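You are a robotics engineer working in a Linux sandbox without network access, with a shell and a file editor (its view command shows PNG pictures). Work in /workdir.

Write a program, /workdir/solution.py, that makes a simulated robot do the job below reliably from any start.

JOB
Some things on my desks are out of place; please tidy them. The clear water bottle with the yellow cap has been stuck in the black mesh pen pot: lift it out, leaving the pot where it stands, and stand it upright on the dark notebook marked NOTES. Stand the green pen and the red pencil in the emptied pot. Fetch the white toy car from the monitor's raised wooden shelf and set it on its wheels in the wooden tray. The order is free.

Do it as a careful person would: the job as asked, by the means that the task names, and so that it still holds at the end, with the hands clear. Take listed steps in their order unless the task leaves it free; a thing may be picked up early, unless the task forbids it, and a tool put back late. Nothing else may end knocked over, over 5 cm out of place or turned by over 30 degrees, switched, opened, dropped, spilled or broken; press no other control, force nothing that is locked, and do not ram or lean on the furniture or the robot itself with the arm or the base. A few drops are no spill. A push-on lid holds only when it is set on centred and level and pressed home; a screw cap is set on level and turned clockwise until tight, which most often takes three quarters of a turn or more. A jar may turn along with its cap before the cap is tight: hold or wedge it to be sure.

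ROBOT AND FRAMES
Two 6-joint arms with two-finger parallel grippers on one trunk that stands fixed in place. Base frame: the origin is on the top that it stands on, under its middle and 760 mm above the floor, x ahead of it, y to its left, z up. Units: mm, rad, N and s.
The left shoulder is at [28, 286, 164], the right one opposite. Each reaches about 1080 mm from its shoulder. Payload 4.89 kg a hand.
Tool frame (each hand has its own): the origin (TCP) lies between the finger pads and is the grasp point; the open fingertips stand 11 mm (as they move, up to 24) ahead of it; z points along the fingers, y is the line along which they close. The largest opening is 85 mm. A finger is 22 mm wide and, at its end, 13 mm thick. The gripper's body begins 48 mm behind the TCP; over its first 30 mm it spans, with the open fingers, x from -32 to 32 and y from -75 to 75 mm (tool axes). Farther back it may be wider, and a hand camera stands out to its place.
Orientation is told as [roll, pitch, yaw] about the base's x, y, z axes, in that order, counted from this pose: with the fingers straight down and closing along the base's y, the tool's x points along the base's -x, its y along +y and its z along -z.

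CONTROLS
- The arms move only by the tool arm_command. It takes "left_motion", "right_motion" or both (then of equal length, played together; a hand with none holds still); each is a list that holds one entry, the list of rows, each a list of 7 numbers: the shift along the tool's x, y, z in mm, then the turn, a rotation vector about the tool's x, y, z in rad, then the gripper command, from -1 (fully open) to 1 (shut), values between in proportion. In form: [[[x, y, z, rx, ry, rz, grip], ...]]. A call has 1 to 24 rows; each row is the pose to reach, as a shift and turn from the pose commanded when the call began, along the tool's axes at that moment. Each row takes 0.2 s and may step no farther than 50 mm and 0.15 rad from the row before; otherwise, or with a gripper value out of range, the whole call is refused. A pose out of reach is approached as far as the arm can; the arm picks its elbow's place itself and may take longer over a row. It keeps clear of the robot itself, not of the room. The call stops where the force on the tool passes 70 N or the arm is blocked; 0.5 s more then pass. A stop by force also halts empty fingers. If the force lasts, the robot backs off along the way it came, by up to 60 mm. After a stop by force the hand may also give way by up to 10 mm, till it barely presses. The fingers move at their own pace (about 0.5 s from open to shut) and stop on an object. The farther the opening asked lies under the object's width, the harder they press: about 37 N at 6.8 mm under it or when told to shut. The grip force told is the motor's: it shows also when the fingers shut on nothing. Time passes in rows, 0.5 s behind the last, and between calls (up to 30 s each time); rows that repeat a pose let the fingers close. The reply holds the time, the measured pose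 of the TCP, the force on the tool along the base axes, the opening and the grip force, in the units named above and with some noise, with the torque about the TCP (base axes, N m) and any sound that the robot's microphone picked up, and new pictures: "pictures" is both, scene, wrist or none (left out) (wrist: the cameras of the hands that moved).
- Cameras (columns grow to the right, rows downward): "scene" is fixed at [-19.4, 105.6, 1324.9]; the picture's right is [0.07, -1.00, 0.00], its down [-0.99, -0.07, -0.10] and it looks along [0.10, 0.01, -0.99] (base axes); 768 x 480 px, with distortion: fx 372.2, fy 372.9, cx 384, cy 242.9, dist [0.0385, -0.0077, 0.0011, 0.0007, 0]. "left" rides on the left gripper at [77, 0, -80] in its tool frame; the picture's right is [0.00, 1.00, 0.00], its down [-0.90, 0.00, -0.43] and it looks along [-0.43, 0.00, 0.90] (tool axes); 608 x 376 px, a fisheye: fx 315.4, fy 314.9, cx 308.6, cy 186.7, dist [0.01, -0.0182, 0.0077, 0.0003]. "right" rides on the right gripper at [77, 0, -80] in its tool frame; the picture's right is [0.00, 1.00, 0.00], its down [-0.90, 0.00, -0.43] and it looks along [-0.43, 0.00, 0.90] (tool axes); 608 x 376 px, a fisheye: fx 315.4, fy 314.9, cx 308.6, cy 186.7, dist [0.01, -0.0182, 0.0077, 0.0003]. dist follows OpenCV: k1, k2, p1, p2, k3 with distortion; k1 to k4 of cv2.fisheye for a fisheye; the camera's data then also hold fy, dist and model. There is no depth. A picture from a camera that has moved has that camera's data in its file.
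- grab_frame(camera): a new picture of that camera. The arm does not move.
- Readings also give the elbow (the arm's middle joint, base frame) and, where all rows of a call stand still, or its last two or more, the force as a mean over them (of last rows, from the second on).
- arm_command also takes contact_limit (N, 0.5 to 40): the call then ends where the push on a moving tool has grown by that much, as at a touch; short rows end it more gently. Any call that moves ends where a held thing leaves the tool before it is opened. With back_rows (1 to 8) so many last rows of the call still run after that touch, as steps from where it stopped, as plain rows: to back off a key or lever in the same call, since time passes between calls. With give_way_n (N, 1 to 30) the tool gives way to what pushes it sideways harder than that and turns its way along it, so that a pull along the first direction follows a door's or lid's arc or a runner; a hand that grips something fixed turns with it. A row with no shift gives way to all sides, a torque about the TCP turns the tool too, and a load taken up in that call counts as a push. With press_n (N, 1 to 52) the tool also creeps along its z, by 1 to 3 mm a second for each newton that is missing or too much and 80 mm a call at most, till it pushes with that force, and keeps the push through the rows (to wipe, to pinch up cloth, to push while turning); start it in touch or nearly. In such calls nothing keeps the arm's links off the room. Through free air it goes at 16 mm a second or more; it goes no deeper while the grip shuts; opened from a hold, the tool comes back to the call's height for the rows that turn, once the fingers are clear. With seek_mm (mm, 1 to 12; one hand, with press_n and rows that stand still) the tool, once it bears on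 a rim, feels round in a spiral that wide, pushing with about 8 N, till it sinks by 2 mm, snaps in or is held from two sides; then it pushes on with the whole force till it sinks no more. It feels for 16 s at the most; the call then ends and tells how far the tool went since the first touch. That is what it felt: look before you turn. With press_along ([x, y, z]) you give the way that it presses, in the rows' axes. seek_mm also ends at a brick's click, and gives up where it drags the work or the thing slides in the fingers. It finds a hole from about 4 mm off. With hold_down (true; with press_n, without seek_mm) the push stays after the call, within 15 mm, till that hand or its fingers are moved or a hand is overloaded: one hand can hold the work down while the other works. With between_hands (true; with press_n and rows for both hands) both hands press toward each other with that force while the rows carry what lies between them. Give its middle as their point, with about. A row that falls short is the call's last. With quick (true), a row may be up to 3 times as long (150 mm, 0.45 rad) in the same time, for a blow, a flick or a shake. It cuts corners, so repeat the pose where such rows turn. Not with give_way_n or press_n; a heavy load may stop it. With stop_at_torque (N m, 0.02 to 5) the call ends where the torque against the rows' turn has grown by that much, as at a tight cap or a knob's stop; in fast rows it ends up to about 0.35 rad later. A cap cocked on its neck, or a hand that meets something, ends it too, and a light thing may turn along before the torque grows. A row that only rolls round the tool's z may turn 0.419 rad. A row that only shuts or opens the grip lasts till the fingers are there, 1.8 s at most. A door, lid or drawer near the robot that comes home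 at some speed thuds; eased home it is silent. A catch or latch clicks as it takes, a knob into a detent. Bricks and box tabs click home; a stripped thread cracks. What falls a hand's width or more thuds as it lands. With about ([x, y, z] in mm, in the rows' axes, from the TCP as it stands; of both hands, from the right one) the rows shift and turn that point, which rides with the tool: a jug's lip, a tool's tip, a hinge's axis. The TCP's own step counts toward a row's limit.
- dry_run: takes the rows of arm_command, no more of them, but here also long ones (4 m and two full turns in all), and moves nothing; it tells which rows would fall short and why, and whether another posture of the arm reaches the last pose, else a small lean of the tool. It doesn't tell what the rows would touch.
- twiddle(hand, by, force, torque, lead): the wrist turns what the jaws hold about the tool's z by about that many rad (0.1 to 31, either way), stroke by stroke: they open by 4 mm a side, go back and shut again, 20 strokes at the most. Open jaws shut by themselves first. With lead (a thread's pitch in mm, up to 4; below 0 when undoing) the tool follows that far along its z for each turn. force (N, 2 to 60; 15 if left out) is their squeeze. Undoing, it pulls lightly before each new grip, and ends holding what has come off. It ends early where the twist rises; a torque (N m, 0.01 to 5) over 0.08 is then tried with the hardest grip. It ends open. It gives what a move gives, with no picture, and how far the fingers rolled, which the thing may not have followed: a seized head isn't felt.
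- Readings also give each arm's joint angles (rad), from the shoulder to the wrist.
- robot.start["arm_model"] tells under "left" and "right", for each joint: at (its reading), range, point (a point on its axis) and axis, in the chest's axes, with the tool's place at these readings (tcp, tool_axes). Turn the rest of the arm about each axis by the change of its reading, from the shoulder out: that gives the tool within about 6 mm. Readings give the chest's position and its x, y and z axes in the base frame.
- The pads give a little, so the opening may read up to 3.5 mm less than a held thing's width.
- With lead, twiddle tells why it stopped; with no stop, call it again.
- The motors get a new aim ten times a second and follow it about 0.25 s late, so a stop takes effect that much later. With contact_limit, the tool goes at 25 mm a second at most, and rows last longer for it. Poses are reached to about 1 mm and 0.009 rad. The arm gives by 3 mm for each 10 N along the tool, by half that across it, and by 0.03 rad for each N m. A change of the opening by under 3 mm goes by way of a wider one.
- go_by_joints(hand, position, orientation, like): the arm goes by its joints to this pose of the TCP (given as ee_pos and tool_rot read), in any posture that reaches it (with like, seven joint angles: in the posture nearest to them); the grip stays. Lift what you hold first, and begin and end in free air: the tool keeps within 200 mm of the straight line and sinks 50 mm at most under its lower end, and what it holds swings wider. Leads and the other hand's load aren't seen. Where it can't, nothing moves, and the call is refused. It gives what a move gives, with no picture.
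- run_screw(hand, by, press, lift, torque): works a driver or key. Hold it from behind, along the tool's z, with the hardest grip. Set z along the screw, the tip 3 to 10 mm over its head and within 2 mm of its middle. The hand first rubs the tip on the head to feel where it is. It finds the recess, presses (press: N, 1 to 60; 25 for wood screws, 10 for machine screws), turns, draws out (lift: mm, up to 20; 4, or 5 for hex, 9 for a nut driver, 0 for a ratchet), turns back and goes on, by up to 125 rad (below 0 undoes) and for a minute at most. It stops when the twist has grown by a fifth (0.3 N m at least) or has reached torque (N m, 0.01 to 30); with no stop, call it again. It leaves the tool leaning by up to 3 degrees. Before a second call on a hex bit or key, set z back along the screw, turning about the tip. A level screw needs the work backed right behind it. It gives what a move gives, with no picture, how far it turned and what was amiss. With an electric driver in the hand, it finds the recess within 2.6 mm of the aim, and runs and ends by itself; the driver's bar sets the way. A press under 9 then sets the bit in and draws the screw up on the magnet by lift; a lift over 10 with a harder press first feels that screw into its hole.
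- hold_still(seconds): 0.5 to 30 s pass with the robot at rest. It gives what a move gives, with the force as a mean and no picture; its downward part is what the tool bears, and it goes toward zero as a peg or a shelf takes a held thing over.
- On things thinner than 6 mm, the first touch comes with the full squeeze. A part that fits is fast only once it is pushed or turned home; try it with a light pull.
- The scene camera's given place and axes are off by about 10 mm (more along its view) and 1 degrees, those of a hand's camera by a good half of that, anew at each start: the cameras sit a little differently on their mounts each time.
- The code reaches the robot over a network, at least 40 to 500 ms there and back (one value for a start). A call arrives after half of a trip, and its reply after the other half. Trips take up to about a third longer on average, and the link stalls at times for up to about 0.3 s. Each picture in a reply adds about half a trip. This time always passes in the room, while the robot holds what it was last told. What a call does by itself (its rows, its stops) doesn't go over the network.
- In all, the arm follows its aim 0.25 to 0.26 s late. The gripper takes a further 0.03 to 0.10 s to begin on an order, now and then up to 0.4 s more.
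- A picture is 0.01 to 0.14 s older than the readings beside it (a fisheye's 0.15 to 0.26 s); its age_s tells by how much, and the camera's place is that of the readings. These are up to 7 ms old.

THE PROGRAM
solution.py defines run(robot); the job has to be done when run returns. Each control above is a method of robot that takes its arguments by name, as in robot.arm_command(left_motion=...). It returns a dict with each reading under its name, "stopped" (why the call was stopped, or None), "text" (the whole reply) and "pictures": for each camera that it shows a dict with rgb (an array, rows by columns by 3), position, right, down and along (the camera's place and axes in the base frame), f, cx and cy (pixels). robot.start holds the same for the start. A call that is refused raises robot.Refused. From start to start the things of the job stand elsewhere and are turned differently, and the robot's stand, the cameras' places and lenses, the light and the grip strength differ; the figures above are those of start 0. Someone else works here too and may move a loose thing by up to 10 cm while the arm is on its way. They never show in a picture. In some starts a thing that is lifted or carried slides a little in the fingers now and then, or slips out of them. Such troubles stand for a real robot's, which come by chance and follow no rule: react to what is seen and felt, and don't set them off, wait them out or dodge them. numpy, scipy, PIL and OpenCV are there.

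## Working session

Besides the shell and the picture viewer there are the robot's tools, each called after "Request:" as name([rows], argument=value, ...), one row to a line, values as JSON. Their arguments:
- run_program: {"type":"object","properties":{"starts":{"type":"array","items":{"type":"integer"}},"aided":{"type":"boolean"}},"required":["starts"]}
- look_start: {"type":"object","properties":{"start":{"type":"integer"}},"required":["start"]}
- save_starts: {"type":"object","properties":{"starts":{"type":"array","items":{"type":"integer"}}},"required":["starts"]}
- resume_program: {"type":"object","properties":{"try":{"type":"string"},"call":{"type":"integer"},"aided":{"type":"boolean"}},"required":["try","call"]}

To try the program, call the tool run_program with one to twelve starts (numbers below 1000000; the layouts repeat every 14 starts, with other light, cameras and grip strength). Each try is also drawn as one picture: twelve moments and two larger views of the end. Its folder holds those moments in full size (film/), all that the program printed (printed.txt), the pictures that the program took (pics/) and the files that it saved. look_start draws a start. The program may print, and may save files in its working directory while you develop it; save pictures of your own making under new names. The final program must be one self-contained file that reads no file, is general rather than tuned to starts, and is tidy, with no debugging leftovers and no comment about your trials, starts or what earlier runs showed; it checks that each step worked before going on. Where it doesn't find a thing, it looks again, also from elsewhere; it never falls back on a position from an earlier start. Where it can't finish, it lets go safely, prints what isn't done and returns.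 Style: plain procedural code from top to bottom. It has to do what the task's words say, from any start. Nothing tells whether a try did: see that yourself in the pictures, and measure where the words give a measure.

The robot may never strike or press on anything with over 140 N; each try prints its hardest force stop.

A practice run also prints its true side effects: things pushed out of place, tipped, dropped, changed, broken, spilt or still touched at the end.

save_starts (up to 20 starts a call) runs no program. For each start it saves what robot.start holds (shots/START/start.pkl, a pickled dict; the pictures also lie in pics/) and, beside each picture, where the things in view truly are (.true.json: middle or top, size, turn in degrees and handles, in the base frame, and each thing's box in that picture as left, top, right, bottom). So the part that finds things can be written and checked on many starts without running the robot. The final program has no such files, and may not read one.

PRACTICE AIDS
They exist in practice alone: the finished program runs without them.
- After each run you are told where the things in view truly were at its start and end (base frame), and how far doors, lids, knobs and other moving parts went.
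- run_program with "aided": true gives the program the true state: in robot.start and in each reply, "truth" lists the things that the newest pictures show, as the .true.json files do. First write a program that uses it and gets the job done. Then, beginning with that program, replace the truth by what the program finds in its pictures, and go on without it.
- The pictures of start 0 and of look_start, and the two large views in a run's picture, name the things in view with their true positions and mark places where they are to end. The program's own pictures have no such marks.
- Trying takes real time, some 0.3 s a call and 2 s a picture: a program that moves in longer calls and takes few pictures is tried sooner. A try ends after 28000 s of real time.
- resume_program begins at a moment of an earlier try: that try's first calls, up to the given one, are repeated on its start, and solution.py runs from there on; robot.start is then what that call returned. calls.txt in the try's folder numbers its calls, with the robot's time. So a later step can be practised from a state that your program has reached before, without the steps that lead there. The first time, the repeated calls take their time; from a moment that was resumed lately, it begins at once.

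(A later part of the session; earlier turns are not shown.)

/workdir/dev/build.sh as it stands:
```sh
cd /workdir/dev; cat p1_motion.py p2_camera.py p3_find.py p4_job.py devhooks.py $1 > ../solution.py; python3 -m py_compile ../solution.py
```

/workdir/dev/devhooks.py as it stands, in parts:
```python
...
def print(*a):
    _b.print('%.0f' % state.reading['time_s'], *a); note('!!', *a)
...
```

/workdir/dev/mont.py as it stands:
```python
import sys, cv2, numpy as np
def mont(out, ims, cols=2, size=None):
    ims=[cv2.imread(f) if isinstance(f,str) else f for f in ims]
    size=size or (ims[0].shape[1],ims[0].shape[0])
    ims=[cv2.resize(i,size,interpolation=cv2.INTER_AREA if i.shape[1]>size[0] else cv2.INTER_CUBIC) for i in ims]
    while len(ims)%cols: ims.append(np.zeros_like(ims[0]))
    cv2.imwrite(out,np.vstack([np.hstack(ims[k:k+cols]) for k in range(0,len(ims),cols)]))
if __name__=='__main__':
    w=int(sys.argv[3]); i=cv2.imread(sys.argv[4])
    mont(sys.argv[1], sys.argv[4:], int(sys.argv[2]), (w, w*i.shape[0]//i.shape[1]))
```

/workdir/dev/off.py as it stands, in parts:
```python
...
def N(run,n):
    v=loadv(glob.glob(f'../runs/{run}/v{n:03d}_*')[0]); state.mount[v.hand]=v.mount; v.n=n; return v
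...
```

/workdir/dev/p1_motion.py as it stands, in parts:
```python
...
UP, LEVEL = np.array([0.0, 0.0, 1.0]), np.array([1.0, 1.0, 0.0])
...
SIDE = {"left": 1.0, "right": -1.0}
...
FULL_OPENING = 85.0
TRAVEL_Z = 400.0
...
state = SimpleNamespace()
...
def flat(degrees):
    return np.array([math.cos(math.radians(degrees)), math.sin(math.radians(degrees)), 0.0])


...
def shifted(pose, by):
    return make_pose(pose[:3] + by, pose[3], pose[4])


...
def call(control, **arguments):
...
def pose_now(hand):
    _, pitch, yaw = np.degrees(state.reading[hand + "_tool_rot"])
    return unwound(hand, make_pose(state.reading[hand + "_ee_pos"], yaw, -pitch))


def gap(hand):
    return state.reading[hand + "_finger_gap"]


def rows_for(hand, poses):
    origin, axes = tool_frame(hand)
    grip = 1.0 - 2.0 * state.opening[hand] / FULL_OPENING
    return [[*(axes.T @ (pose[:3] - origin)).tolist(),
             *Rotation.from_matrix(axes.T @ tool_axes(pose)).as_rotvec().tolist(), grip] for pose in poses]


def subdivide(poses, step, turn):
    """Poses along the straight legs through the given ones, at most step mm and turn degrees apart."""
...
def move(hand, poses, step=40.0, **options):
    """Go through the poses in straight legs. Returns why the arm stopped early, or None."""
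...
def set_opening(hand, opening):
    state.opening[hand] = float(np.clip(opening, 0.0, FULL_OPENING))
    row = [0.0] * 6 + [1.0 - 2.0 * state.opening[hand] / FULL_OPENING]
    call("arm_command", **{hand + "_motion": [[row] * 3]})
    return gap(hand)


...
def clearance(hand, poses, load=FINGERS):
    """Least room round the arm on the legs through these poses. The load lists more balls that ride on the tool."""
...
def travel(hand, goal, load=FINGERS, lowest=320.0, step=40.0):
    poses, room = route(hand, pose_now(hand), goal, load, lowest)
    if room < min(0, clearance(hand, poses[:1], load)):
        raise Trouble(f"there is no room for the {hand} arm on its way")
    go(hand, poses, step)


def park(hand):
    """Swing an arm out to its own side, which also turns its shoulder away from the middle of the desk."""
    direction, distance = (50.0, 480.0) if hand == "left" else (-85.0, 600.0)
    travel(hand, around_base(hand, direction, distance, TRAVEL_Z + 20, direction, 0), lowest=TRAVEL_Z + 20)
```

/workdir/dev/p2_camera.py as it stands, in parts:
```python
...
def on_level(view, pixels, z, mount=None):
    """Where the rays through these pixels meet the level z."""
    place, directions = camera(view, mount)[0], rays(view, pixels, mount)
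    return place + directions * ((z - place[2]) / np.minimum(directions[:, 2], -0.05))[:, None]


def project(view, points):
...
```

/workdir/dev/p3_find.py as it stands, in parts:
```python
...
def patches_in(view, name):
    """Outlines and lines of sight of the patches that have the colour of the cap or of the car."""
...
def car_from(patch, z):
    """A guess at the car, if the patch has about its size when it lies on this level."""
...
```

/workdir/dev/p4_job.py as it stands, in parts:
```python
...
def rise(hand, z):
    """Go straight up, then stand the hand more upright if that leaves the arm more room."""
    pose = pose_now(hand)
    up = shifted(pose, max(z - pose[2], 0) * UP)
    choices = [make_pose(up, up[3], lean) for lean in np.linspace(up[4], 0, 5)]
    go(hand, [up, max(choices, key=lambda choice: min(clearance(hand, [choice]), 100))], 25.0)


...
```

Request:
resume_program(try="039_start238", call=133, aided=true)

```text
start 238: the program ran to its end; ended at 2733 s after 615 calls; force stops 0; side effects: car white tipped; picture: runs/040_start238/film.png
truly, at the start (base frame, mm): water bottle middle [400.0, 0.0, 111.0], turned 0.0 degrees; notebook middle [440.0, -160.0, 7.0], turned -88.0 degrees; pen middle [108.0, 7.0, 5.0], turned -103.0 degrees; pen pot top [400.0, 0.0, 4.0], turned 0.0 degrees; pencil middle [122.0, -89.0, 4.0], turned 1.0 degrees; toy coupe middle [-53.0, 947.0, 167.0], turned 4.0 degrees; wooden tray top [530.0, 60.0, 6.0], turned 90.0 degrees; spray bottle trigger middle [563.0, -270.0, 225.0], turned to -0.0 degrees (shut 0.0, open 20.0); spray bottle middle [600.0, -270.0, 135.0], turned 0.0 degrees; lid middle [400.0, 0.0, 214.0], turned 0.0 degrees; water dish middle [590.0, -400.0, 20.0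], turned 0.0 degrees; capo jaw middle [526.0, -310.0, 6.0], turned to -0.0 degrees (shut 0.0, open 25.0); guitar capo middle [512.0, -312.0, 6.0], turned 100.0 degrees; power strip switch middle [652.0, 215.0, 40.0], turned to 12.0 degrees (shut -12.0, open 12.0); crumpled paper ball middle [549.0, -520.0, 16.0]; wooden tray middle [530.0, 60.0, 23.0], turned 90.0 degrees
truly, at the end (base frame, mm): water bottle middle [437.0, -161.0, 120.0], turned 1.0 degrees; notebook middle [440.0, -160.0, 7.0], turned -88.0 degrees; pen middle [108.0, 7.0, 5.0], turned -103.0 degrees; pen pot top [400.0, 0.0, 4.0], turned 0.0 degrees; pencil middle [125.0, -97.0, 4.0], turned 10.0 degrees; toy coupe middle [18.0, -61.0, 12.0], turned 92.0 degrees; wooden tray top [530.0, 60.0, 6.0], turned 90.0 degrees; toy car rear wheel middle [25.0, -84.0, 15.0], turned to -293.2 degrees (shut 0.0, open 360.0); toy car front wheel middle [23.0, -37.0, 14.0], turned to 468.9 degrees (shut 0.0, open 360.0); sponge middle [290.0, 90.0, 16.0]; drive pedal middle [280.0, -315.0, 18.0], turned -90.0 degrees; pen pot middle [400.0, 0.0, 49.0], turned 0.0 degrees; tempo dial middle [282.0, 213.0, 35.0], turned to 67.5 degrees (shut 0.0, open 270.0); drive tone knob middle [316.0, -332.0, 43.0], turned to 135.0 degrees (shut 0.0, open 270.0); metronome middle [290.0, 240.0, 14.0], turned -90.0 degrees; lid middle [437.0, -161.0, 223.0], turned 1.0 degrees
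truly, parts that move: spray bottle trigger turns from 0 (shut) to 20 (open) degrees: -0 at the start, -0 to -0 on the way, -0 at the end; capo jaw turns from 0 (shut) to 25 (open) degrees: -0 at the start, -0 to -0 on the way, -0 at the end; power strip switch turns from -12 (shut) to 12 (open) degrees: 12 at the start, 12 to 12 on the way, 12 at the end; tempo dial turns from 0 (shut) to 270 (open) degrees: 67.5 at the start, 67.5 to 67.5 on the way, 67.5 at the end; metronome switch turns from -12 (shut) to 12 (open) degrees: -12 at the start, -12 to -12 on the way, -12 at the end; drive gain knob turns from 0 (shut) to 270 (open) degrees: 135 at the start, 135 to 135 on the way, 135 at the end; drive pedal footswitch slides from 0 (shut) to 2 (open) mm: -0 at the start, -0 to -0 on the way, -0 at the end; drive tone knob turns from 0 (shut) to 270 (open) degrees: 135 at the start, 135 to 135 on the way, 135 at the end
to the tray: the left arm did not get where it should (stopped in row 22 (left hand): the held thing left the tool; the commanded pose is now the measured one)
600 car into the tray: the left arm did not get where it should (stopped in row 22 (left hand): the held thing left the tool; the commanded pose is now the measured one)
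668 car into the tray: the left arm did not get where it should (stopped in row 2 (left hand): the held thing left the tool; the commanded pose is now the measured one)
1065 car into the tray: the car is nowhere to be seen
1626 car into the tray: the car is nowhere to be seen
1656 pen into the pot: the bottle is still in the pot
1657 pen into the pot: the bottle is still in the pot
1658 pen into the pot: the bottle is still in the pot
1659 pen into the pot: the bottle is still in the pot
1660 pen into the pot: the bottle is still in the pot
1661 pen into the pot: the bottle is still in the pot
1662 pen into the pot: the bottle is still in the pot
1663 pen into the pot: the bottle is still in the pot
1664 pen into the pot: the bottle is still in the pot
1665 pen into the pot: the bottle is still in the pot
1666 pen into the pot: the bottle is still in the pot
1667 pen into the pot: the bottle is still in the pot
1668 pencil into the pot: the bottle is still in the pot
1669 pencil into the pot: the bottle is still in the pot
1670 pencil into the pot: the bottle is still in the pot
1671 pencil into the pot: the bottle is still in the pot
1672 pencil into the pot: the bottle is still in the pot
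1673 pencil into the pot: the bottle is still in the pot
1674 pencil into the pot: the bottle is still in the pot
1675 pencil into the pot: the bottle is still in the pot
1676 pencil into the pot: the bottle is still in the pot
1677 pencil into the pot: the bottle is still in the pot
1678 pencil into the pot: the bottle is still in the pot
1679 pencil into the pot: the bottle is still in the pot
2071 the car is nowhere to be seen
2588 car into the tray: the car is nowhere to be seen
2722 car into the tray: the left arm did not get where it should (it fell short)
2722 while backing off: the left arm did not get where it should (it fell short)
2723 while backing off: the left arm did not get where it should (it fell short)
2724 while backing off: the left arm did not get where it should (it fell short)
2724 the left arm cannot get back into free air
2733 Not done: car into the tray
2733 Not done: pen into the pot
2733 Not done: pencil into the pot
```

```bash
cd /workdir; grep -v "find tray\|still in the pot" runs/040_start238/log.txt | cut -c1-200 | sed -n 1,110p
```

```text
64 269.6 calibrate (np.int64(1320), np.float64(0.6076005960923598)) [ -0.002  -0.001   0.003   5.08   -4.252 -11.004]
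64 269.6 find cap 1-11 [ 437.2 -160.   219.5] err [ 0.2  1.  -3.5] 
64 269.6 find notebook 1-11 [ 437.6 -156.1   13. ] err [-2.4  3.9  6. ] yaw 0 (-88.0) [  0.74 427.07]
64 269.6 find pen 1-11 [109.    7.3   5. ] err [1.  0.3 0. ] (51.0, 9.0) 
64 269.6 find pencil 1-11 [121.  -87.4   4. ] err [-1.   1.6  0. ] (24.0, 13.0) 
64 269.6 find car 13-19 [-75.8 838.2  10. ] err [3.2 0.2 1. ] yaw 20 (-160.0) roll 180.0 (tilt 180) 0.84 
64 269.6 survey 2571
72 314.9 find notebook 21-22 [ 439.2 -161.7   13. ] err [-0.8 -1.7  6. ] yaw 3 (-88.0) [  0.49 278.86]
78 322.0 find cap 23-24 [ 437.9 -160.4  221.8] err [ 0.9  0.6 -1.2] 
84 328.2 find cap 25-26 [ 438.  -160.3  221.3] err [ 1.   0.7 -1.7] 
84 328.2 find notebook 25-26 [ 437.4 -160.9   13. ] err [-2.6 -0.9  6. ] yaw 3 (-88.0) [  0.66 280.1 ]
97 354.1 find car 29-30 [-75.1 838.2   9.1] err [3.9 0.2 0.1] yaw 19 (-160.0) roll 180.0 (tilt 180) 0.79 
98 354.1 reach_from_above [-78. 835.  16. 229. -42.] 85.0 False -23
99 361.8 set_opening 85.0 85.3 [144.1 740.4 401.6  85.   15.1]
99 361.8 route [-78. 835. 216. 229. -42.] z 320.0 room 0.0
106 374.3 fit_car 2 [-77.1 838.2  11. ] err [1.9 0.2 2. ] yaw 19 (-160.0) roll 180.0 (tilt 180) 0.89 [0.18 0.61 0.4  0.89 0.36 0.61]
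106 374.3 fit_car 1 [-77.7 838.   10.9] err [ 1.3 -0.   1.9] yaw 19 (-160.0) roll 180.0 (tilt 180) 0.80 [0.3  0.54 0.39 0.8  0.42 0.54]
107 379.2 stop stopped in row 18 (left hand): the force on the tool changed by as muc [-80.8, 833.8, 15.7] [0.3, 0.1, 0.7]
109 381.5 set_opening 0 26.9 [-80.  833.2  27.2 229.7 -42.3]
111 383.9 !! car into the tray: the fingers are 11 mm apart and do not hold it as they should
112 384.9 stop stopped in row 3 (left hand): the held thing left the tool; the comman [-79.7, 835.0, 115.8] [-0.5, 0.2, 0.2]
112 384.9 !! while backing off: the left arm did not get where it should (stopped in row 3 (left hand): the held thing left the tool; the commanded pose is now the measured one)
113 386.3 set_opening 25.0 24.9 [-79.8 834.8 115.4 229.5 -42. ]
115 389.7 route [583. 105. 320. -24. -10.] z 320.0 room 2.0
137 435.7 find car 35-36 [-14.9 791.4   9.1] err [ 0.1  2.4 -2.9] yaw 245 (-115.0) roll 0.0 (tilt 0) 0.83 
138 435.7 reach_from_above [-17. 788.  23. 245. -25.] 55.0 False 15
139 443.7 set_opening 55.0 55.0 [143.8 738.6 400.5  84.8  15. ]
146 454.6 fit_car 2 [-14.  790.7  11. ] err [ 1.   1.7 -1. ] yaw 244 (-115.0) roll 0.0 (tilt 0) 0.75 [0.75 0.44 0.26 0.34 0.29 0.44]
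146 454.6 fit_car 1 [-14.6 790.3   9.1] err [ 0.4  1.3 -2.9] yaw 244 (-115.0) roll 0.0 (tilt 0) 0.72 [0.72 0.47 0.35 0.72 0.33 0.46]
147 459.7 stop stopped in row 19 (left hand): the force on the tool changed by as muc [-16.0, 788.6, 22.7] [-0.9, 0.0, 1.3]
149 462.0 set_opening 0 26.8 [-15.5 787.4  28.  245.2 -25.3]
151 464.4 !! car into the tray: the fingers are 0 mm apart and do not hold it as they should
152 465.7 set_opening 25.1 24.8 [-14.9 788.3 108.1 244.6 -24.6]
169 504.0 find car 41-42 [-57.8 811.2  11.7] err [ 2.2 -0.8  2.7] yaw 237 (-121.0) roll 180.0 (tilt 180) 0.76 
170 504.0 reach_from_above [-54. 809.  15. -33. -50.] 85.0 True 49
171 512.0 set_opening 85.0 85.3 [ 52.2 686.2 321.6 122.6 -10. ]
178 524.5 fit_car 2 [-58.8 813.2  11. ] err [1.2 1.2 2. ] yaw 417 (-121.0) roll 180.0 (tilt 180) 0.81 [0.25 0.54 0.4  0.81 0.29 0.52]
178 524.5 fit_car 1 [-58.5 812.2  16.5] err [1.5 0.2 7.5] yaw 598 (-121.0) roll 180.0 (tilt 180) 0.80 [0.29 0.52 0.45 0.8  0.45 0.52]
179 529.5 stop stopped in row 19 (left hand): the force on the tool changed by as muc [-55.6, 812.1, 15.3] [-0.8, -0.3, 1.2]
181 531.6 set_opening 0 74.1 [-55.4 811.2  19.7 -32.9 -50. ]
184 539.5 stop stopped in row 22 (left hand): the held thing left the tool; the comma [22.4, 646.5, 84.1] [0.4, -0.2, -0.1]
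184 539.5 !! car into the tray: the left arm did not get where it should (stopped in row 22 (left hand): the held thing left the tool; the commanded pose is now the measured one)
185 540.9 set_opening 25.1 24.6 [ 22.4 646.5  84.1  96.1 -49.7]
200 570.7 find car 47-48 [-12.  673.4   8.7] err [ 1.   0.4 -0.3] yaw 187 (7.0) roll 180.0 (tilt 180) 0.75 
201 570.7 reach_from_above [-16. 673.  22. 187. -42.] 55.0 False 22
202 578.1 set_opening 55.0 55.1 [ 42.2 710.3 318.9 135.2 -10.1]
208 585.5 fit_car 2 [-13.  673.4  11. ] err [0.  0.4 2. ] yaw 187 (7.0) roll 180.0 (tilt 180) 0.89 [0.19 0.61 0.39 0.89 0.38 0.61]
208 585.5 fit_car 1 [-13.1 673.1  11.4] err [-0.1  0.1  2.4] yaw 187 (7.0) roll 180.0 (tilt 180) 0.80 [0.31 0.52 0.39 0.8  0.39 0.53]
209 590.4 stop stopped in row 18 (left hand): the force on the tool changed by as muc [-17.3, 672.4, 22.1] [0.3, 0.2, 1.3]
211 592.5 set_opening 0 26.5 [-17.6 672.   26.7 187.8 -42.2]
214 600.0 stop stopped in row 22 (left hand): the held thing left the tool; the comma [148.7, 563.9, 83.0] [-1.0, 1.0, -0.1]
214 600.0 !! car into the tray: the left arm did not get where it should (stopped in row 22 (left hand): the held thing left the tool; the commanded pose is now the measured one)
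215 601.4 set_opening 25.4 25.8 [148.9 563.9  83.   57.6 -41.8]
230 626.8 find car 53-54 [ 90.  611.3  12.4] err [-4.   0.3  0.4] yaw 268 (-93.0) roll 90.0 (tilt 119) 0.69 
231 626.8 dry left hand would fall short: row 4, 5, 6, 7 (row 4: the arm would meet the robot's body; short by 68.0 mm and 0.0 rad; no clear posture reaches the last pose fro
232 626.8 dry left hand would fall short: row 7, 8, 9 (row 7: the arm would meet the robot's body; short by 98.0 mm and 0.0 rad; no clear posture reaches the last pose from h
233 626.8 reach_from_above [ 90. 615.  22.  88. -42.] 55.0 False 22
234 632.4 set_opening 55.0 55.0 [195.7 612.4 321.8 111.   -9.9]
240 639.0 fit_car 2 [ 90.  611.8  11. ] err [-4.   0.8 -1. ] yaw 447 (-93.0) roll -90.0 (tilt 119) 0.85 [0.4  0.85 0.7  0.35 0.67 0.85]
240 639.0 fit_car 1 [ 89.2 612.4  12.5] err [-4.8  1.4  0.5] yaw 448 (-93.0) roll -90.0 (tilt 119) 0.74 [0.59 0.74 0.64 0.45 0.63 0.74]
241 643.9 stop stopped in row 18 (left hand): the force on the tool changed by as muc [89.1, 614.9, 22.1] [0.2, 0.5, 2.0]
243 646.1 set_opening 0 16.6 [ 89.4 615.5  26.6  87.9 -42. ]
247 652.0 free_spot [ 130. -200.   20.  -45.  -42.]
249 667.0 SOUND thud
250 667.9 stop stopped in row 2 (left hand): the held thing left the tool; the comman [130.1, -198.2, 131.3] [-0.8, 0.5, -0.2]
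250 667.9 !! car into the tray: the left arm did not get where it should (stopped in row 2 (left hand): the held thing left the tool; the commanded pose is now the measured one)
251 669.3 set_opening 25.0 24.8 [ 130.1 -198.2  131.3  -45.   -42.2]
264 688.8 find car 59-60 None 
267 693.0 find car 59-61 None 
270 698.9 find car 59-62 None 
273 710.2 find car 59-63 None 
276 725.7 find car 59-64 None 
279 745.2 find car 60-65 None 
282 771.7 find car 61-66 None 
285 799.2 find car 62-67 None 
288 827.4 find car 63-68 None 
292 851.8 find car 64-69 None 
295 870.0 find car 65-70 None 
298 880.6 find car 66-71 None 
301 889.5 find car 67-72 None 
305 910.2 find car 68-73 None 
308 929.6 find car 69-74 None 
311 953.6 find car 70-75 None 
314 984.7 find car 71-76 None 
317 1017.5 find car 72-77 None 
320 1041.4 find car 73-78 None 
323 1064.7 find car 74-79 None 
323 1064.7 !! car into the tray: the car is nowhere to be seen
337 1105.9 find car 82-83 None 
340 1109.3 find car 82-84 None 
343 1115.5 find car 82-85 None 
346 1127.9 find car 82-86 None 
349 1149.2 find car 82-87 None 
352 1180.0 find car 83-88 None 
355 1208.7 find car 84-89 None 
358 1243.2 find car 85-90 None 
361 1277.0 find car 86-91 None 
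365 1307.5 find car 87-92 None 
368 1340.2 find car 88-93 None 
371 1364.7 find car 89-94 None 
374 1384.3 find car 90-95 None 
378 1422.7 find car 91-96 None 
381 1456.0 find car 92-97 None 
384 1489.9 find car 93-98 None 
387 1524.6 find car 94-99 None 
390 1558.8 find car 95-100 None 
393 1593.1 find car 96-101 None 
396 1626.4 find car 97-102 None 
396 1626.4 !! car into the tray: the car is nowhere to be seen
428 1692.0 find cap 103-104 [ 438.5 -160.4  219.6] err [ 1.5  0.6 -3.4] 
```

```bash
cd /workdir; grep -v "find tray\|still in the pot\|None $" runs/040_start238/log.txt | cut -c1-260 | tail -22; tail -22 runs/040_start238/calls.txt | tr '\n' ';'
```

```text
565 2587.7 !! car into the tray: the car is nowhere to be seen
591 2669.1 find car 151-156 [ 22.  -68.9  14. ] err [ 0.  -3.9  2. ] yaw 166 (163.0) roll -90.0 (tilt 118) 0.60 
592 2669.1 dry left hand would fall short: row 7, 8 (row 7: the arm would meet the robot's body; short by 24.0 mm and 0.0 rad; another posture of the arm reaches the last pose
593 2669.1 dry left hand would fall short: row 7, 8 (row 7: the arm would meet the robot's body; short by 25.0 mm and 0.0 rad; another posture of the arm reaches the last pose
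594 2669.1 dry left hand would fall short: row 6, 7, 8 (row 6: the arm would meet the robot's body; short by 10.0 mm and 0.0 rad; no clear posture reaches the last pose from h
595 2669.1 dry left hand would fall short: row 7, 8 (row 7: the arm would meet the robot's body; short by 12.0 mm and 0.0 rad; no clear posture reaches the last pose from here
596 2669.1 reach_from_above [ 23. -73.  16. -74. -42.] 85.0 False -23
597 2703.8 set_opening 85.0 85.4 [456.1 -85.1 398.3 -72.  -20.1]
603 2712.0 fit_car 2 [ 22.4 -68.5  11. ] err [ 0.4 -3.5 -1. ] yaw 343 (163.0) roll 90.0 (tilt 118) 0.81 [0.42 0.81 0.53 0.34 0.56 0.81]
603 2712.0 fit_car 1 [ 22.4 -69.3  12.2] err [ 0.4 -4.3  0.2] yaw 342 (163.0) roll 90.0 (tilt 118) 0.74 [0.5  0.74 0.52 0.41 0.54 0.74]
604 2717.3 stop stopped in row 19 (left hand): the force on the tool changed by as muc [24.5, -72.9, 15.5] [-1.0, 0.1, 0.4]
606 2719.8 set_opening 0 18.4 [ 24.1 -72.7  26.4 -74.2 -41.9]
608 2721.6 !! car into the tray: the left arm did not get where it should (it fell short)
609 2722.4 !! while backing off: the left arm did not get where it should (it fell short)
610 2723.3 !! while backing off: the left arm did not get where it should (it fell short)
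611 2724.3 !! while backing off: the left arm did not get where it should (it fell short)
611 2724.3 !! the left arm cannot get back into free air
612 2725.3 stop stopped in row 2 (left hand): the force on the tool changed by as much [24.4, -73.5, 35.5] [-0.5, -2.7, -3.7]
613 2727.1 set_opening 43.4 43.8 [ 24.3 -73.4  35.5 -74.6 -41.8]
615 2733.2 !! Not done: car into the tray
615 2733.2 !! Not done: pen into the pot
615 2733.2 !! Not done: pencil into the pot
723 2702.2 s dry_run;724 2702.5 s dry_run;725 2702.7 s dry_run;726 2703.8 s arm_command;727 2708.0 s arm_command;728 2709.0 s hold_still;729 2709.1 s grab_frame;730 2711.0 s arm_command;731 2712.0 s hold_still;732 2712.1 s grab_frame;733 2717.3 s arm_command;734 2718.1 s arm_command;735 2719.8 s arm_command;736 2720.8 s arm_command;737 2721.6 s arm_command;738 2722.4 s arm_command;739 2723.3 s arm_command;740 2724.3 s arm_command;741 2725.3 s arm_command;742 2727.1 s arm_command;743 2732.0 s arm_command;744 2733.2 s arm_command;
```

View /workdir/runs/040_start238/film.png

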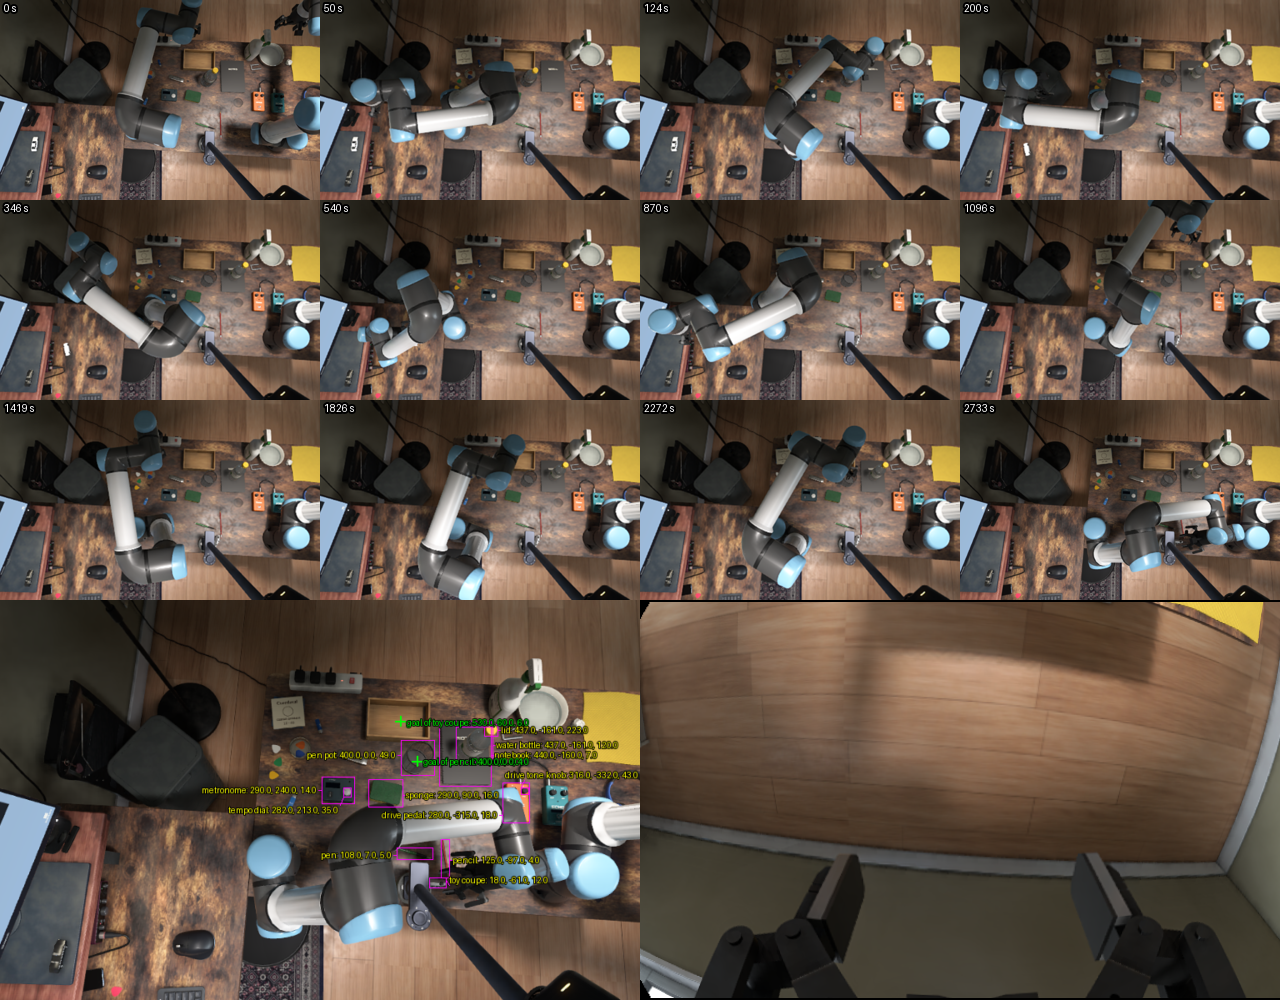

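```bash
cd /workdir; cat > dev/x4.py <<'EOF'

def run(robot):
    state.__dict__.update(robot=robot, reading=robot.start, hand="left", opening={"left": 0.0, "right": 85.0},
                          mount={hand: np.zeros(6) for hand in SIDE}, posts=[], places={}, leaning={}, blocked=[], missed_cap=np.zeros(3))
    hand = 'left'
    p = pose_now(hand)
    _b.print('pose', p.round(1), gap(hand))
    for name, goal in (('up', shifted(p, 74 * UP)), ('slant', shifted(p, 74 * UP + 50 * flat(p[3]))), ('out', shifted(p, 74 * UP + 50 * flat(0)))):
        r = call('dry_run', left_motion=[rows_for(hand, subdivide([p, goal], 20.0, 7.0))]); _b.print(name, r['text'][:400])
    move(hand, [shifted(p, 74 * UP)], 20.0)
    _b.print(state.last['text'][:500], pose_now(hand).round(1))
    move(hand, [shifted(p, 74 * UP)], 4.0)
    _b.print(state.last['text'][:500], pose_now(hand).round(1))
EOF
sh dev/build.sh x4.py
```

```text
(no output)
```

Request:
resume_program(try="040_start238", call=736)

```text
start 238: the program ran to its end; ended at 2656 s after 5 calls; force stops 2, the hardest at 72 N; side effects: car white tipped; speaker a tipped; speaker a was pushed out of place; car black was pushed out of place; monitor was pushed out of place; monitor power was pressed out of turn; picture: runs/041_start238/film.png
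truly, at the start (base frame, mm): water bottle middle [400.0, 0.0, 111.0], turned 0.0 degrees; notebook middle [440.0, -160.0, 7.0], turned -88.0 degrees; pen middle [108.0, 7.0, 5.0], turned -103.0 degrees; pen pot top [400.0, 0.0, 4.0], turned 0.0 degrees; pencil middle [122.0, -89.0, 4.0], turned 1.0 degrees; toy coupe middle [-53.0, 947.0, 167.0], turned 4.0 degrees; wooden tray top [530.0, 60.0, 6.0], turned 90.0 degrees; spray bottle trigger middle [563.0, -270.0, 225.0], turned to -0.0 degrees (shut 0.0, open 20.0); spray bottle middle [600.0, -270.0, 135.0], turned 0.0 degrees; lid middle [400.0, 0.0, 214.0], turned 0.0 degrees; water dish middle [590.0, -400.0, 20.0], turned 0.0 degrees; capo jaw middle [526.0, -310.0, 6.0], turned to -0.0 degrees (shut 0.0, open 25.0); guitar capo middle [512.0, -312.0, 6.0], turned 100.0 degrees; power strip switch middle [652.0, 215.0, 40.0], turned to 12.0 degrees (shut -12.0, open 12.0); crumpled paper ball middle [549.0, -520.0, 16.0]; wooden tray middle [530.0, 60.0, 23.0], turned 90.0 degrees
truly, at the end (base frame, mm): water bottle middle [437.0, -161.0, 120.0], turned 1.0 degrees; notebook middle [440.0, -160.0, 7.0], turned -88.0 degrees; pen middle [108.0, 7.0, 5.0], turned -103.0 degrees; pen pot top [400.0, 0.0, 4.0], turned 0.0 degrees; pencil middle [122.0, -89.0, 4.0], turned 1.0 degrees; toy coupe middle [-172.0, 744.0, 12.0], turned 135.0 degrees; wooden tray top [530.0, 60.0, 6.0], turned 90.0 degrees; lid middle [437.0, -161.0, 223.0], turned 1.0 degrees; spray bottle trigger middle [563.0, -270.0, 225.0], turned to -0.0 degrees (shut 0.0, open 20.0); pen pot middle [400.0, 0.0, 49.0], turned 0.0 degrees; spray bottle middle [600.0, -270.0, 135.0], turned 0.0 degrees; wooden tray middle [530.0, 60.0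, 23.0], turned 90.0 degrees; drive gain knob middle [316.0, -298.0, 43.0], turned to 135.0 degrees (shut 0.0, open 270.0); sponge middle [290.0, 90.0, 16.0]; guitar capo middle [512.0, -312.0, 6.0], turned 100.0 degrees
truly, parts that move: spray bottle trigger turns from 0 (shut) to 20 (open) degrees: -0 at the start, -0 to -0 on the way, -0 at the end; capo jaw turns from 0 (shut) to 25 (open) degrees: -0 at the start, -0 to -0 on the way, -0 at the end; power strip switch turns from -12 (shut) to 12 (open) degrees: 12 at the start, 12 to 12 on the way, 12 at the end; tempo dial turns from 0 (shut) to 270 (open) degrees: 67.5 at the start, 67.5 to 67.5 on the way, 67.5 at the end; metronome switch turns from -12 (shut) to 12 (open) degrees: -12 at the start, -12 to -12 on the way, -12 at the end; drive gain knob turns from 0 (shut) to 270 (open) degrees: 135 at the start, 135 to 135 on the way, 135 at the end; drive pedal footswitch slides from 0 (shut) to 2 (open) mm: -0 at the start, -0 to -0 on the way, -0 at the end; drive tone knob turns from 0 (shut) to 270 (open) degrees: 135 at the start, 135 to 135 on the way, 135 at the end
pose [466.6 -70.9 313.1 -20.5  -0.5] 0.0
up every row is in reach
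slant every row is in reach
out every row is in reach
time_s: 2655.3
left_ee_pos: [467.4, -70.9, 387.5]
left_tool_rot: [-0.004, 0.013, -0.359]
left_force: [-0.2, 0.4, -0.1]
left_moment: [-0.02, -0.01, -0.03]
left_finger_gap: 0.0
left_finger_force: 19.5
left_joint angles: [0.663, 0.333, 0.0, 1.07, 1.393, 1.564, 0.304]
left_elbow: [165.4, 332.3, 566.3]
right_ee_pos: [112.1, -1017.8, 419.8]
right_tool_rot: [0.0, 0.005, -1.479]
right_force: [1.3, -0.7, 0.0]
right_moment: [-0.01, 0.02, -0.02]
right_finger_gap: 85.2
right_finger_force: 0.0
right_joint an [467.4 -70.9 387.5 -20.6  -0.7]
time_s: 2656.1
left_ee_pos: [467.4, -71.1, 387.9]
left_tool_rot: [0.0, 0.005, -0.359]
left_force: [0.5, -0.4, 0.3]
left_moment: [0.04, 0.0, -0.04]
left_finger_gap: 0.0
left_finger_force: 19.5
left_joint angles: [0.665, 0.33, 0.0, 1.075, 1.401, 1.569, 0.307]
left_elbow: [165.5, 328.6, 566.4]
right_ee_pos: [112.1, -1017.8, 419.8]
right_tool_rot: [0.0, 0.005, -1.479]
right_force: [0.2, 1.4, 0.4]
right_moment: [0.02, 0.0, 0.0]
right_finger_gap: 85.2
right_finger_force: 0.1
right_joint angles: [-1.70 [467.4 -71.1 387.9 -20.6  -0.3]
```

```bash
cd /workdir; cat > dev/x4.py <<'EOF'

def run(robot):
    state.__dict__.update(robot=robot, reading=robot.start, hand="left", opening=dict.fromkeys(SIDE, FULL_OPENING),
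                          mount={hand: np.zeros(6) for hand in SIDE}, posts=[], places={}, leaning={}, blocked=[], missed_cap=np.zeros(3))
    for hand in SIDE:
        rise(hand, TRAVEL_Z + 20)
    park("right")
    hand = 'left'
    p = np.array([24.1, -72.7, 32, -74.2, -41.9])
    travel(hand, shifted(p, 185 * UP), lowest=400.0)
    _b.print(pose_now(hand).round(1), clearance(hand, [p, shifted(p, 185 * UP)]))
    for z in (120, 60, 0):
        move(hand, [shifted(p, z * UP)], 10.0, contact_limit=4.0)
        _b.print(z, pose_now(hand).round(1), state.last['stopped'], [l for l in state.last['text'].split('\n') if ':' not in l[:22]])
    for opening in (85, 18):
        set_opening(hand, opening)
        for name, goal in (('up', shifted(p, 74 * UP)), ('slant', shifted(p, 74 * UP + 50 * flat(p[3]))), ('out', shifted(p, 74 * UP + 50 * flat(0)))):
            r = call('dry_run', left_motion=[rows_for(hand, subdivide([pose_now(hand), goal], 20.0, 7.0))]); _b.print(opening, name, r['text'][:300])
    move(hand, [shifted(p, 74 * UP)], 20.0)
    _b.print(pose_now(hand).round(1), state.last['stopped'], state.last['text'][-400:], list(state.last))
EOF
sh dev/build.sh x4.py
```

```text
(no output)
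```

Request:
run_program(starts=[238], aided=true)

```text
start 238: the program ran to its end; ended at 28 s after 17 calls; force stops 0; side effects: none; picture: runs/042_start238/film.png
truly, at the start (base frame, mm): water bottle middle [400.0, 0.0, 111.0], turned 0.0 degrees; notebook middle [440.0, -160.0, 7.0], turned -88.0 degrees; pen middle [108.0, 7.0, 5.0], turned -103.0 degrees; pen pot top [400.0, 0.0, 4.0], turned 0.0 degrees; pencil middle [122.0, -89.0, 4.0], turned 1.0 degrees; toy coupe middle [-53.0, 947.0, 167.0], turned 4.0 degrees; wooden tray top [530.0, 60.0, 6.0], turned 90.0 degrees; spray bottle trigger middle [563.0, -270.0, 225.0], turned to -0.0 degrees (shut 0.0, open 20.0); spray bottle middle [600.0, -270.0, 135.0], turned 0.0 degrees; lid middle [400.0, 0.0, 214.0], turned 0.0 degrees; water dish middle [590.0, -400.0, 20.0], turned 0.0 degrees; capo jaw middle [526.0, -310.0, 6.0], turned to -0.0 degrees (shut 0.0, open 25.0); guitar capo middle [512.0, -312.0, 6.0], turned 100.0 degrees; power strip switch middle [652.0, 215.0, 40.0], turned to 12.0 degrees (shut -12.0, open 12.0); crumpled paper ball middle [549.0, -520.0, 16.0]; wooden tray middle [530.0, 60.0, 23.0], turned 90.0 degrees
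truly, at the end (base frame, mm): water bottle middle [400.0, 0.0, 111.0], turned 0.0 degrees; notebook middle [440.0, -160.0, 7.0], turned -88.0 degrees; pen middle [108.0, 7.0, 5.0], turned -103.0 degrees; pencil middle [122.0, -89.0, 4.0], turned 1.0 degrees; toy coupe middle [-53.0, 947.0, 167.0], turned 4.0 degrees; wooden tray top [530.0, 60.0, 6.0], turned 90.0 degrees; sponge middle [290.0, 90.0, 16.0]; drive pedal footswitch middle [244.0, -315.0, 46.0], slid to -0.0 (shut 0.0, open 2.0); drive pedal middle [280.0, -315.0, 18.0], turned -90.0 degrees; drive gain knob middle [316.0, -298.0, 43.0], turned to 135.0 degrees (shut 0.0, open 270.0); pen pot middle [400.0, 0.0, 49.0], turned 0.0 degrees; tempo dial middle [282.0, 213.0, 35.0], turned to 67.5 degrees (shut 0.0, open 270.0); drive tone knob middle [316.0, -332.0, 43.0], turned to 135.0 degrees (shut 0.0, open 270.0); metronome middle [290.0, 240.0, 14.0], turned -90.0 degrees; metronome switch middle [272.0, 265.0, 32.0], turned to -12.0 degrees (shut -12.0, open 12.0); patch lead plug middle [349.0, -331.0, 18.0], turned -90.0 degrees
truly, parts that move: spray bottle trigger turns from 0 (shut) to 20 (open) degrees: -0 at the start, -0 to -0 on the way, -0 at the end; capo jaw turns from 0 (shut) to 25 (open) degrees: -0 at the start, -0 to -0 on the way, -0 at the end; power strip switch turns from -12 (shut) to 12 (open) degrees: 12 at the start, 12 to 12 on the way, 12 at the end; drive pedal footswitch slides from 0 (shut) to 2 (open) mm: -0 at the start, -0 to -0 on the way, -0 at the end; drive gain knob turns from 0 (shut) to 270 (open) degrees: 135 at the start, 135 to 135 on the way, 135 at the end; tempo dial turns from 0 (shut) to 270 (open) degrees: 67.5 at the start, 67.5 to 67.5 on the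 way, 67.5 at the end; drive tone knob turns from 0 (shut) to 270 (open) degrees: 135 at the start, 135 to 135 on the way, 135 at the end; metronome switch turns from -12 (shut) to 12 (open) degrees: -12 at the start, -12 to -12 on the way, -12 at the end
[ 22.9 -72.2 217.  -74.  -42.2] 27.290689793636417
120 [ 25.1 -73.7 152.3 -74.  -42. ] None ["left joints allow a turn about the tool's z of: [2.967, -2.967]"]
60 [ 23.9 -72.3  91.9 -74.1 -41.6] None ["left joints allow a turn about the tool's z of: [2.967, -2.967]"]
0 [ 24.7 -72.4  31.4 -74.6 -41.7] None ["left joints allow a turn about the tool's z of: [0.349, -0.524]"]
85 up every row is in reach
85 slant every row is in reach
85 out every row is in reach
18 up left hand would fall short: row 1, 2, 3, 4 (row 1: the arm would meet the robot's body; short by 14.0 mm and 0.0 rad; another posture of the arm reaches the last pose)
18 slant every row is in reach
18 out left hand would fall short: row 1 (row 1: the arm would meet the robot's body; short by 10.0 mm and 0.0 rad; another posture of the arm reaches the last pose)
[ 24.5 -72.4  36.2 -74.6 -42. ] None ot: [-0.005, 0.002, -1.484]
right_force: [-0.5, 0.2, 0.4]
right_moment: [0.03, -0.01, 0.01]
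right_finger_gap: 85.2
right_finger_force: 0.0
right_joint angles: [-1.709, 0.244, 0.0, 1.11, 1.353, 1.578, -0.225]
right_elbow: [54.0, -522.9, 574.0]
left joints allow a turn about the tool's z of: [0.0, 0.0]
chest position: [-0.1, 0.1, 164.1]
chest axes: [[1.0, 0.0, 0.0], [0.0, 1.0, 0.0], [0.0, 0.0, 1.0]] ['stopped', 'text', 'time_s', 'left_ee_pos', 'left_tool_rot', 'left_force', 'left_moment', 'left_finger_gap', 'left_finger_force', 'left_joint angles', 'left_elbow', 'left hand out of reach, approached as far as the arm can', 'right_ee_pos', 'right_tool_rot', 'right_force', 'right_moment', 'right_finger_gap', 'right_finger_force', 'right_joint angles', 'right_elbow', "left joints allow a turn about the tool's z of", 'chest position', 'chest axes', 'truth', 'pictures']
```

```bash
cd /workdir/dev; cat vs.py; sed -n '/^def white_blobs/,$p;/^def car_/,$p' p3_find.py | head -130; grep -n "^def " p3_find.py p2_camera.py
```

```text
import sys, glob, pickle, cv2
from mont import mont
def load(f):
    v=pickle.load(open(f,'rb')); v['rgb']=cv2.imdecode(v['rgb'],1); v['file']=f; return v
if __name__=='__main__':
    # vs.py cols width globs...
    fs=[f for g in sys.argv[3:] for f in sorted(glob.glob('../runs/'+g+'*.pkl'))]
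    ims=[]
    for f in fs:
        i=load(f)['rgb'][...,::-1].copy(); cv2.putText(i,f[8:-4],(5,18),0,0.6,(0,255,255),2); ims.append(i)
    w=int(sys.argv[2]); mont('v.png',ims,int(sys.argv[1]),(w,w*376//608))
def car_from(patch, z):
    """A guess at the car, if the patch has about its size when it lies on this level."""
    corners = on_level(patch.view, patch.hull, z)[:, :2].astype(np.float32)
    middle, size, yaw = cv2.minAreaRect(corners)
    (length, width), yaw = (size, yaw) if size[0] > size[1] else (size[::-1], yaw + 90)
    # A slanting view adds the car's flank to its outline.
    longer, wider = (CAR_HEIGHT * abs(patch.sight[1] @ flat(way) / patch.sight[1][2]) for way in (yaw, yaw + 90))
    if -10 < length - CAR_LENGTH < 8 + longer and 12 < width < CAR_WIDTH + 8 + wider:
        return SimpleNamespace(middle=np.array([*middle, z]), yaw=yaw)
    return None


def guesses(views, name):
    """Places at which several views show a patch like the cap or the car, those with most views first."""
    measure, spots = cap_from if name == "cap" else car_from, []
    for a, b in combinations([patch for view in views for patch in patches_in(view, name)], 2):
        normal, apart = np.cross(a.sight[1], b.sight[1]), a.sight[0] - b.sight[0]
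        if a.view is not b.view and np.linalg.norm(normal) > 0.1 and abs(apart @ unit(normal)) < 5:
            point = crossing([a.sight, b.sight])[0]
            if -15 < point[2] < a.sight[0][2] - 60 and measure(a, point[2]) and measure(b, point[2]):
                spots.append((point, a, b))
    while spots:
        groups = [({id(patch.view): patch for other, *pair in spots if np.linalg.norm(other - point) < 20
                    for patch in pair}, point) for point, _, _ in spots]
        group, centre = max(groups, key=lambda entry: len(entry[0]))
        spots = [spot for spot in spots if np.linalg.norm(spot[0] - centre) >= 20]
        steepest_first = sorted(group.values(), key=lambda patch: patch.sight[1][2])
        z = crossing([patch.sight for patch in steepest_first])[0][2]
        yield from [guess for guess in (measure(patch, z) for patch in steepest_first) if guess][:1]


def fit_car(views, guess, heights=(-10, -6, -2, 2, 6, 10)):
    """The place, yaw and roll near a guess at which the car's windows and wheels show best, or None if they do not."""
    marks, steps = np.concatenate([CAR_MARKS, CAR_MARKS * [1, -1, 1]]), np.arange(-10.0, 11.0, 2.0)
    spots = guess.middle + np.array(list(product(steps, steps, heights)))
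    angles = np.array(list(product((0, 90, 118, 180, -118, -90), guess.yaw + np.array([-5, 0, 5, 175, 180, 185]))))
    turned = np.einsum("aij,mpj->ampi", Rotation.from_euler("xz", angles, degrees=True).as_matrix(), marks)
    total = weight = 0.0
    for view in views:
        light = np.log(sample(view, spots[:, None] + turned[:, :, :3].reshape(-1, 3)).min(-1) + 15)
        light = light.reshape(len(spots), len(angles), len(marks), 3)
        contrast = np.clip(light[..., 1:].min(-1) - light[..., 0], -0.5, 1.0)
        facing = np.minimum(turned[:, :, 3] @ sight(view, guess.middle)[1], 0)**2 * np.isfinite(contrast)
        total, weight = total + (facing * np.nan_to_num(contrast)).sum(-1), weight + facing.sum(-1)
    scores = total / (weight + 1.0)
    roll, yaw = angles[scores.max(0).argmax()]
    spot, angle = np.nonzero((scores > 0.93 * scores.max()) & (np.abs(angles - [roll, yaw]).sum(1) < 15))
    state.dbg = scores.max(0).reshape(6, 6).max(1).round(2)  #dev
    if scores.max() < 0.55:
        return None
    return SimpleNamespace(middle=spots[spot].mean(0), roll=roll, yaw=angles[angle, 1].mean(), score=scores.max())


def find_car(views):
    """The best fit among the guesses. Near the car's last place, a single view is enough for a guess."""
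    cars = list(guesses(views, "car"))
    if "car" in state.places:
        last = state.places["car"].middle
        for patch in (patch for view in views for patch in patches_in(view, "car")):
            car = car_from(patch, floor_under(last) + CAR_MIDDLE)
            if car and np.linalg.norm((car.middle - last)[:2]) < 150:
                cars += [car] if all(np.linalg.norm(car.middle - other.middle) > 8 for other in cars) else []
    return max(filter(None, (fit_car(views, car) for car in cars)), key=lambda car: car.score, default=None)


def find(views, name):
    """A thing in these views, or None. It has a middle, and a yaw or ends if it is long."""
    if name == "cap":
        last = state.places.get(name)
        return next(guesses(views, name), None) or (last and cap_near(views, last.middle))
    if name == "car":
        return find_car(views)
    if name in STICKS:
        return find_stick(views, name)
    return find_pot(views, 110) if name == "pot" else find_box(views, name)
p3_find.py:5:def tint(colours, name):
p3_find.py:16:def top_view(views, centre, half, pitch, yaw=0.0):
p3_find.py:24:def best_match(picture, centre, half, pitch, rate):
p3_find.py:36:def box_score(turned, name, pitch, labelled):
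p3_find.py:56:def find_box(views, name):
p3_find.py:75:def inside(box, name, point, margin):
p3_find.py:82:def floor_under(point):
p3_find.py:90:def find_pot(views, half):
p3_find.py:112:def coloured_span(view, name, middle, yaw):
p3_find.py:134:def stick_in(view, name):
p3_find.py:149:def sight(view, point):
p3_find.py:154:def find_barrel(views, name):
p3_find.py:180:def find_stick(views, name):
p3_find.py:209:def barrel_end(view, name, start, way):
p3_find.py:221:def leaning_in_pot(views, name, pot):
p3_find.py:238:def patches_in(view, name):
p3_find.py:261:def cap_from(patch, z):
p3_find.py:271:def cap_near(views, near):
p3_find.py:278:def refind_cap(view, near):
p3_find.py:287:def car_from(patch, z):
p3_find.py:299:def guesses(views, name):
p3_find.py:318:def fit_car(views, guess, heights=(-10, -6, -2, 2, 6, 10)):
p3_find.py:340:def find_car(views):
p3_find.py:352:def find(views, name):
p2_camera.py:5:def camera(view, mount=None):
p2_camera.py:12:def rays(view, pixels, mount=None):
p2_camera.py:19:def on_level(view, pixels, z, mount=None):
p2_camera.py:25:def project(view, points):
p2_camera.py:34:def unhidden(view):
p2_camera.py:48:def sample(view, points):
p2_camera.py:56:def grid(centre, yaw, along, across):
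p2_camera.py:61:def crossing(sights):
p2_camera.py:68:def calibrate(views):
p2_camera.py:97:def depth_points(first, second):
p2_camera.py:117:def solid_points(pairs):
```

```bash
cd /workdir/dev; sed -n 238,260p p3_find.py; cat > t_m.py <<'EOF'
from off import *
run='040_start238'; ims=[]
car=np.array([22.,-65,12])
for n in list(range(59,80))+list(range(151,157)):
    v=N(run,n); px=project(v,car[None])[0]
    if np.isfinite(px).all() and 0<px[0]<608 and 0<px[1]<376:
        ps=[p for p in patches_in(v,'car') if np.linalg.norm(on_level(v,p.hull,12).mean(0)-car)<40]
        print(n,px.round(),len(ps),[car_from(p,12) is not None for p in ps])
        x,y=px.astype(int); im=cv2.copyMakeBorder(v.rgb[...,::-1],50,50,50,50,0)[y:y+100,x:x+100]; im=cv2.resize(im,(250,250),interpolation=cv2.INTER_CUBIC); cv2.putText(im,str(n),(5,18),0,0.6,(0,255,255),2); ims.append(im)
mont('v.png',ims,6,(250,250))
EOF
python3 t_m.py
```

```text
def patches_in(view, name):
    """Outlines and lines of sight of the patches that have the colour of the cap or of the car."""
    colours, visible = cv2.GaussianBlur(view.rgb, (0, 0), 0.8).astype(float), unhidden(view)
    if name == "cap":
        yellow = tint(colours, name)
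        masks = [cv2.morphologyEx(np.uint8(mask), cv2.MORPH_OPEN, np.ones((3, 3), np.uint8))
                 for mask in (yellow > 0.5, (yellow > 0.3) | (colours[..., :2].min(-1) > 240))]
    else:
        white = colours.min(-1) * (colours.min(-1) > 0.78 * colours.max(-1))
        masks = [cv2.morphologyEx(np.uint8(white > limit), cv2.MORPH_CLOSE, np.ones((5, 5), np.uint8))
                 for limit in (235, 210, 180, 150, 125, 100, 75)]
    border = cv2.erode(visible, np.ones((3, 3), np.uint8), borderValue=0) == 0
    patches = []
    for mask in masks:
        for outline in cv2.findContours(mask * visible, cv2.RETR_EXTERNAL, cv2.CHAIN_APPROX_NONE)[0]:
            hull = cv2.convexHull(outline)
            moments = cv2.moments(hull)
            if moments["m00"] > 120 and not border[outline[:, 0, 1], outline[:, 0, 0]].any():
                direction = rays(view, [moments["m10"] / moments["m00"], moments["m01"] / moments["m00"]])[0]
                patches.append(SimpleNamespace(view=view, hull=hull[:, 0], sight=(camera(view)[0], direction)))
    return patches


59 [213.  16.] 4 [False, False, False, False]
60 [304.  12.] 1 [False]
61 [258.  63.] 2 [False, False]
63 [81. 41.] 4 [False, True, False, False]
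64 [ 92. 107.] 4 [False, False, False, False]
65 [231. 256.] 1 [False]
66 [290. 298.] 4 [False, False, False, False]
67 [107. 268.] 0 []
68 [159.   6.] 0 []
73 [136. 167.] 4 [False, False, False, True]
74 [206. 142.] 2 [False, True]
75 [101. 159.] 4 [True, False, False, False]
151 [213.  15.] 4 [False, False, False, False]
152 [303.  13.] 3 [False, False, False]
153 [260.  62.] 2 [False, False]
155 [82. 42.] 4 [False, True, False, False]
156 [ 90. 108.] 4 [False, True, False, False]
```

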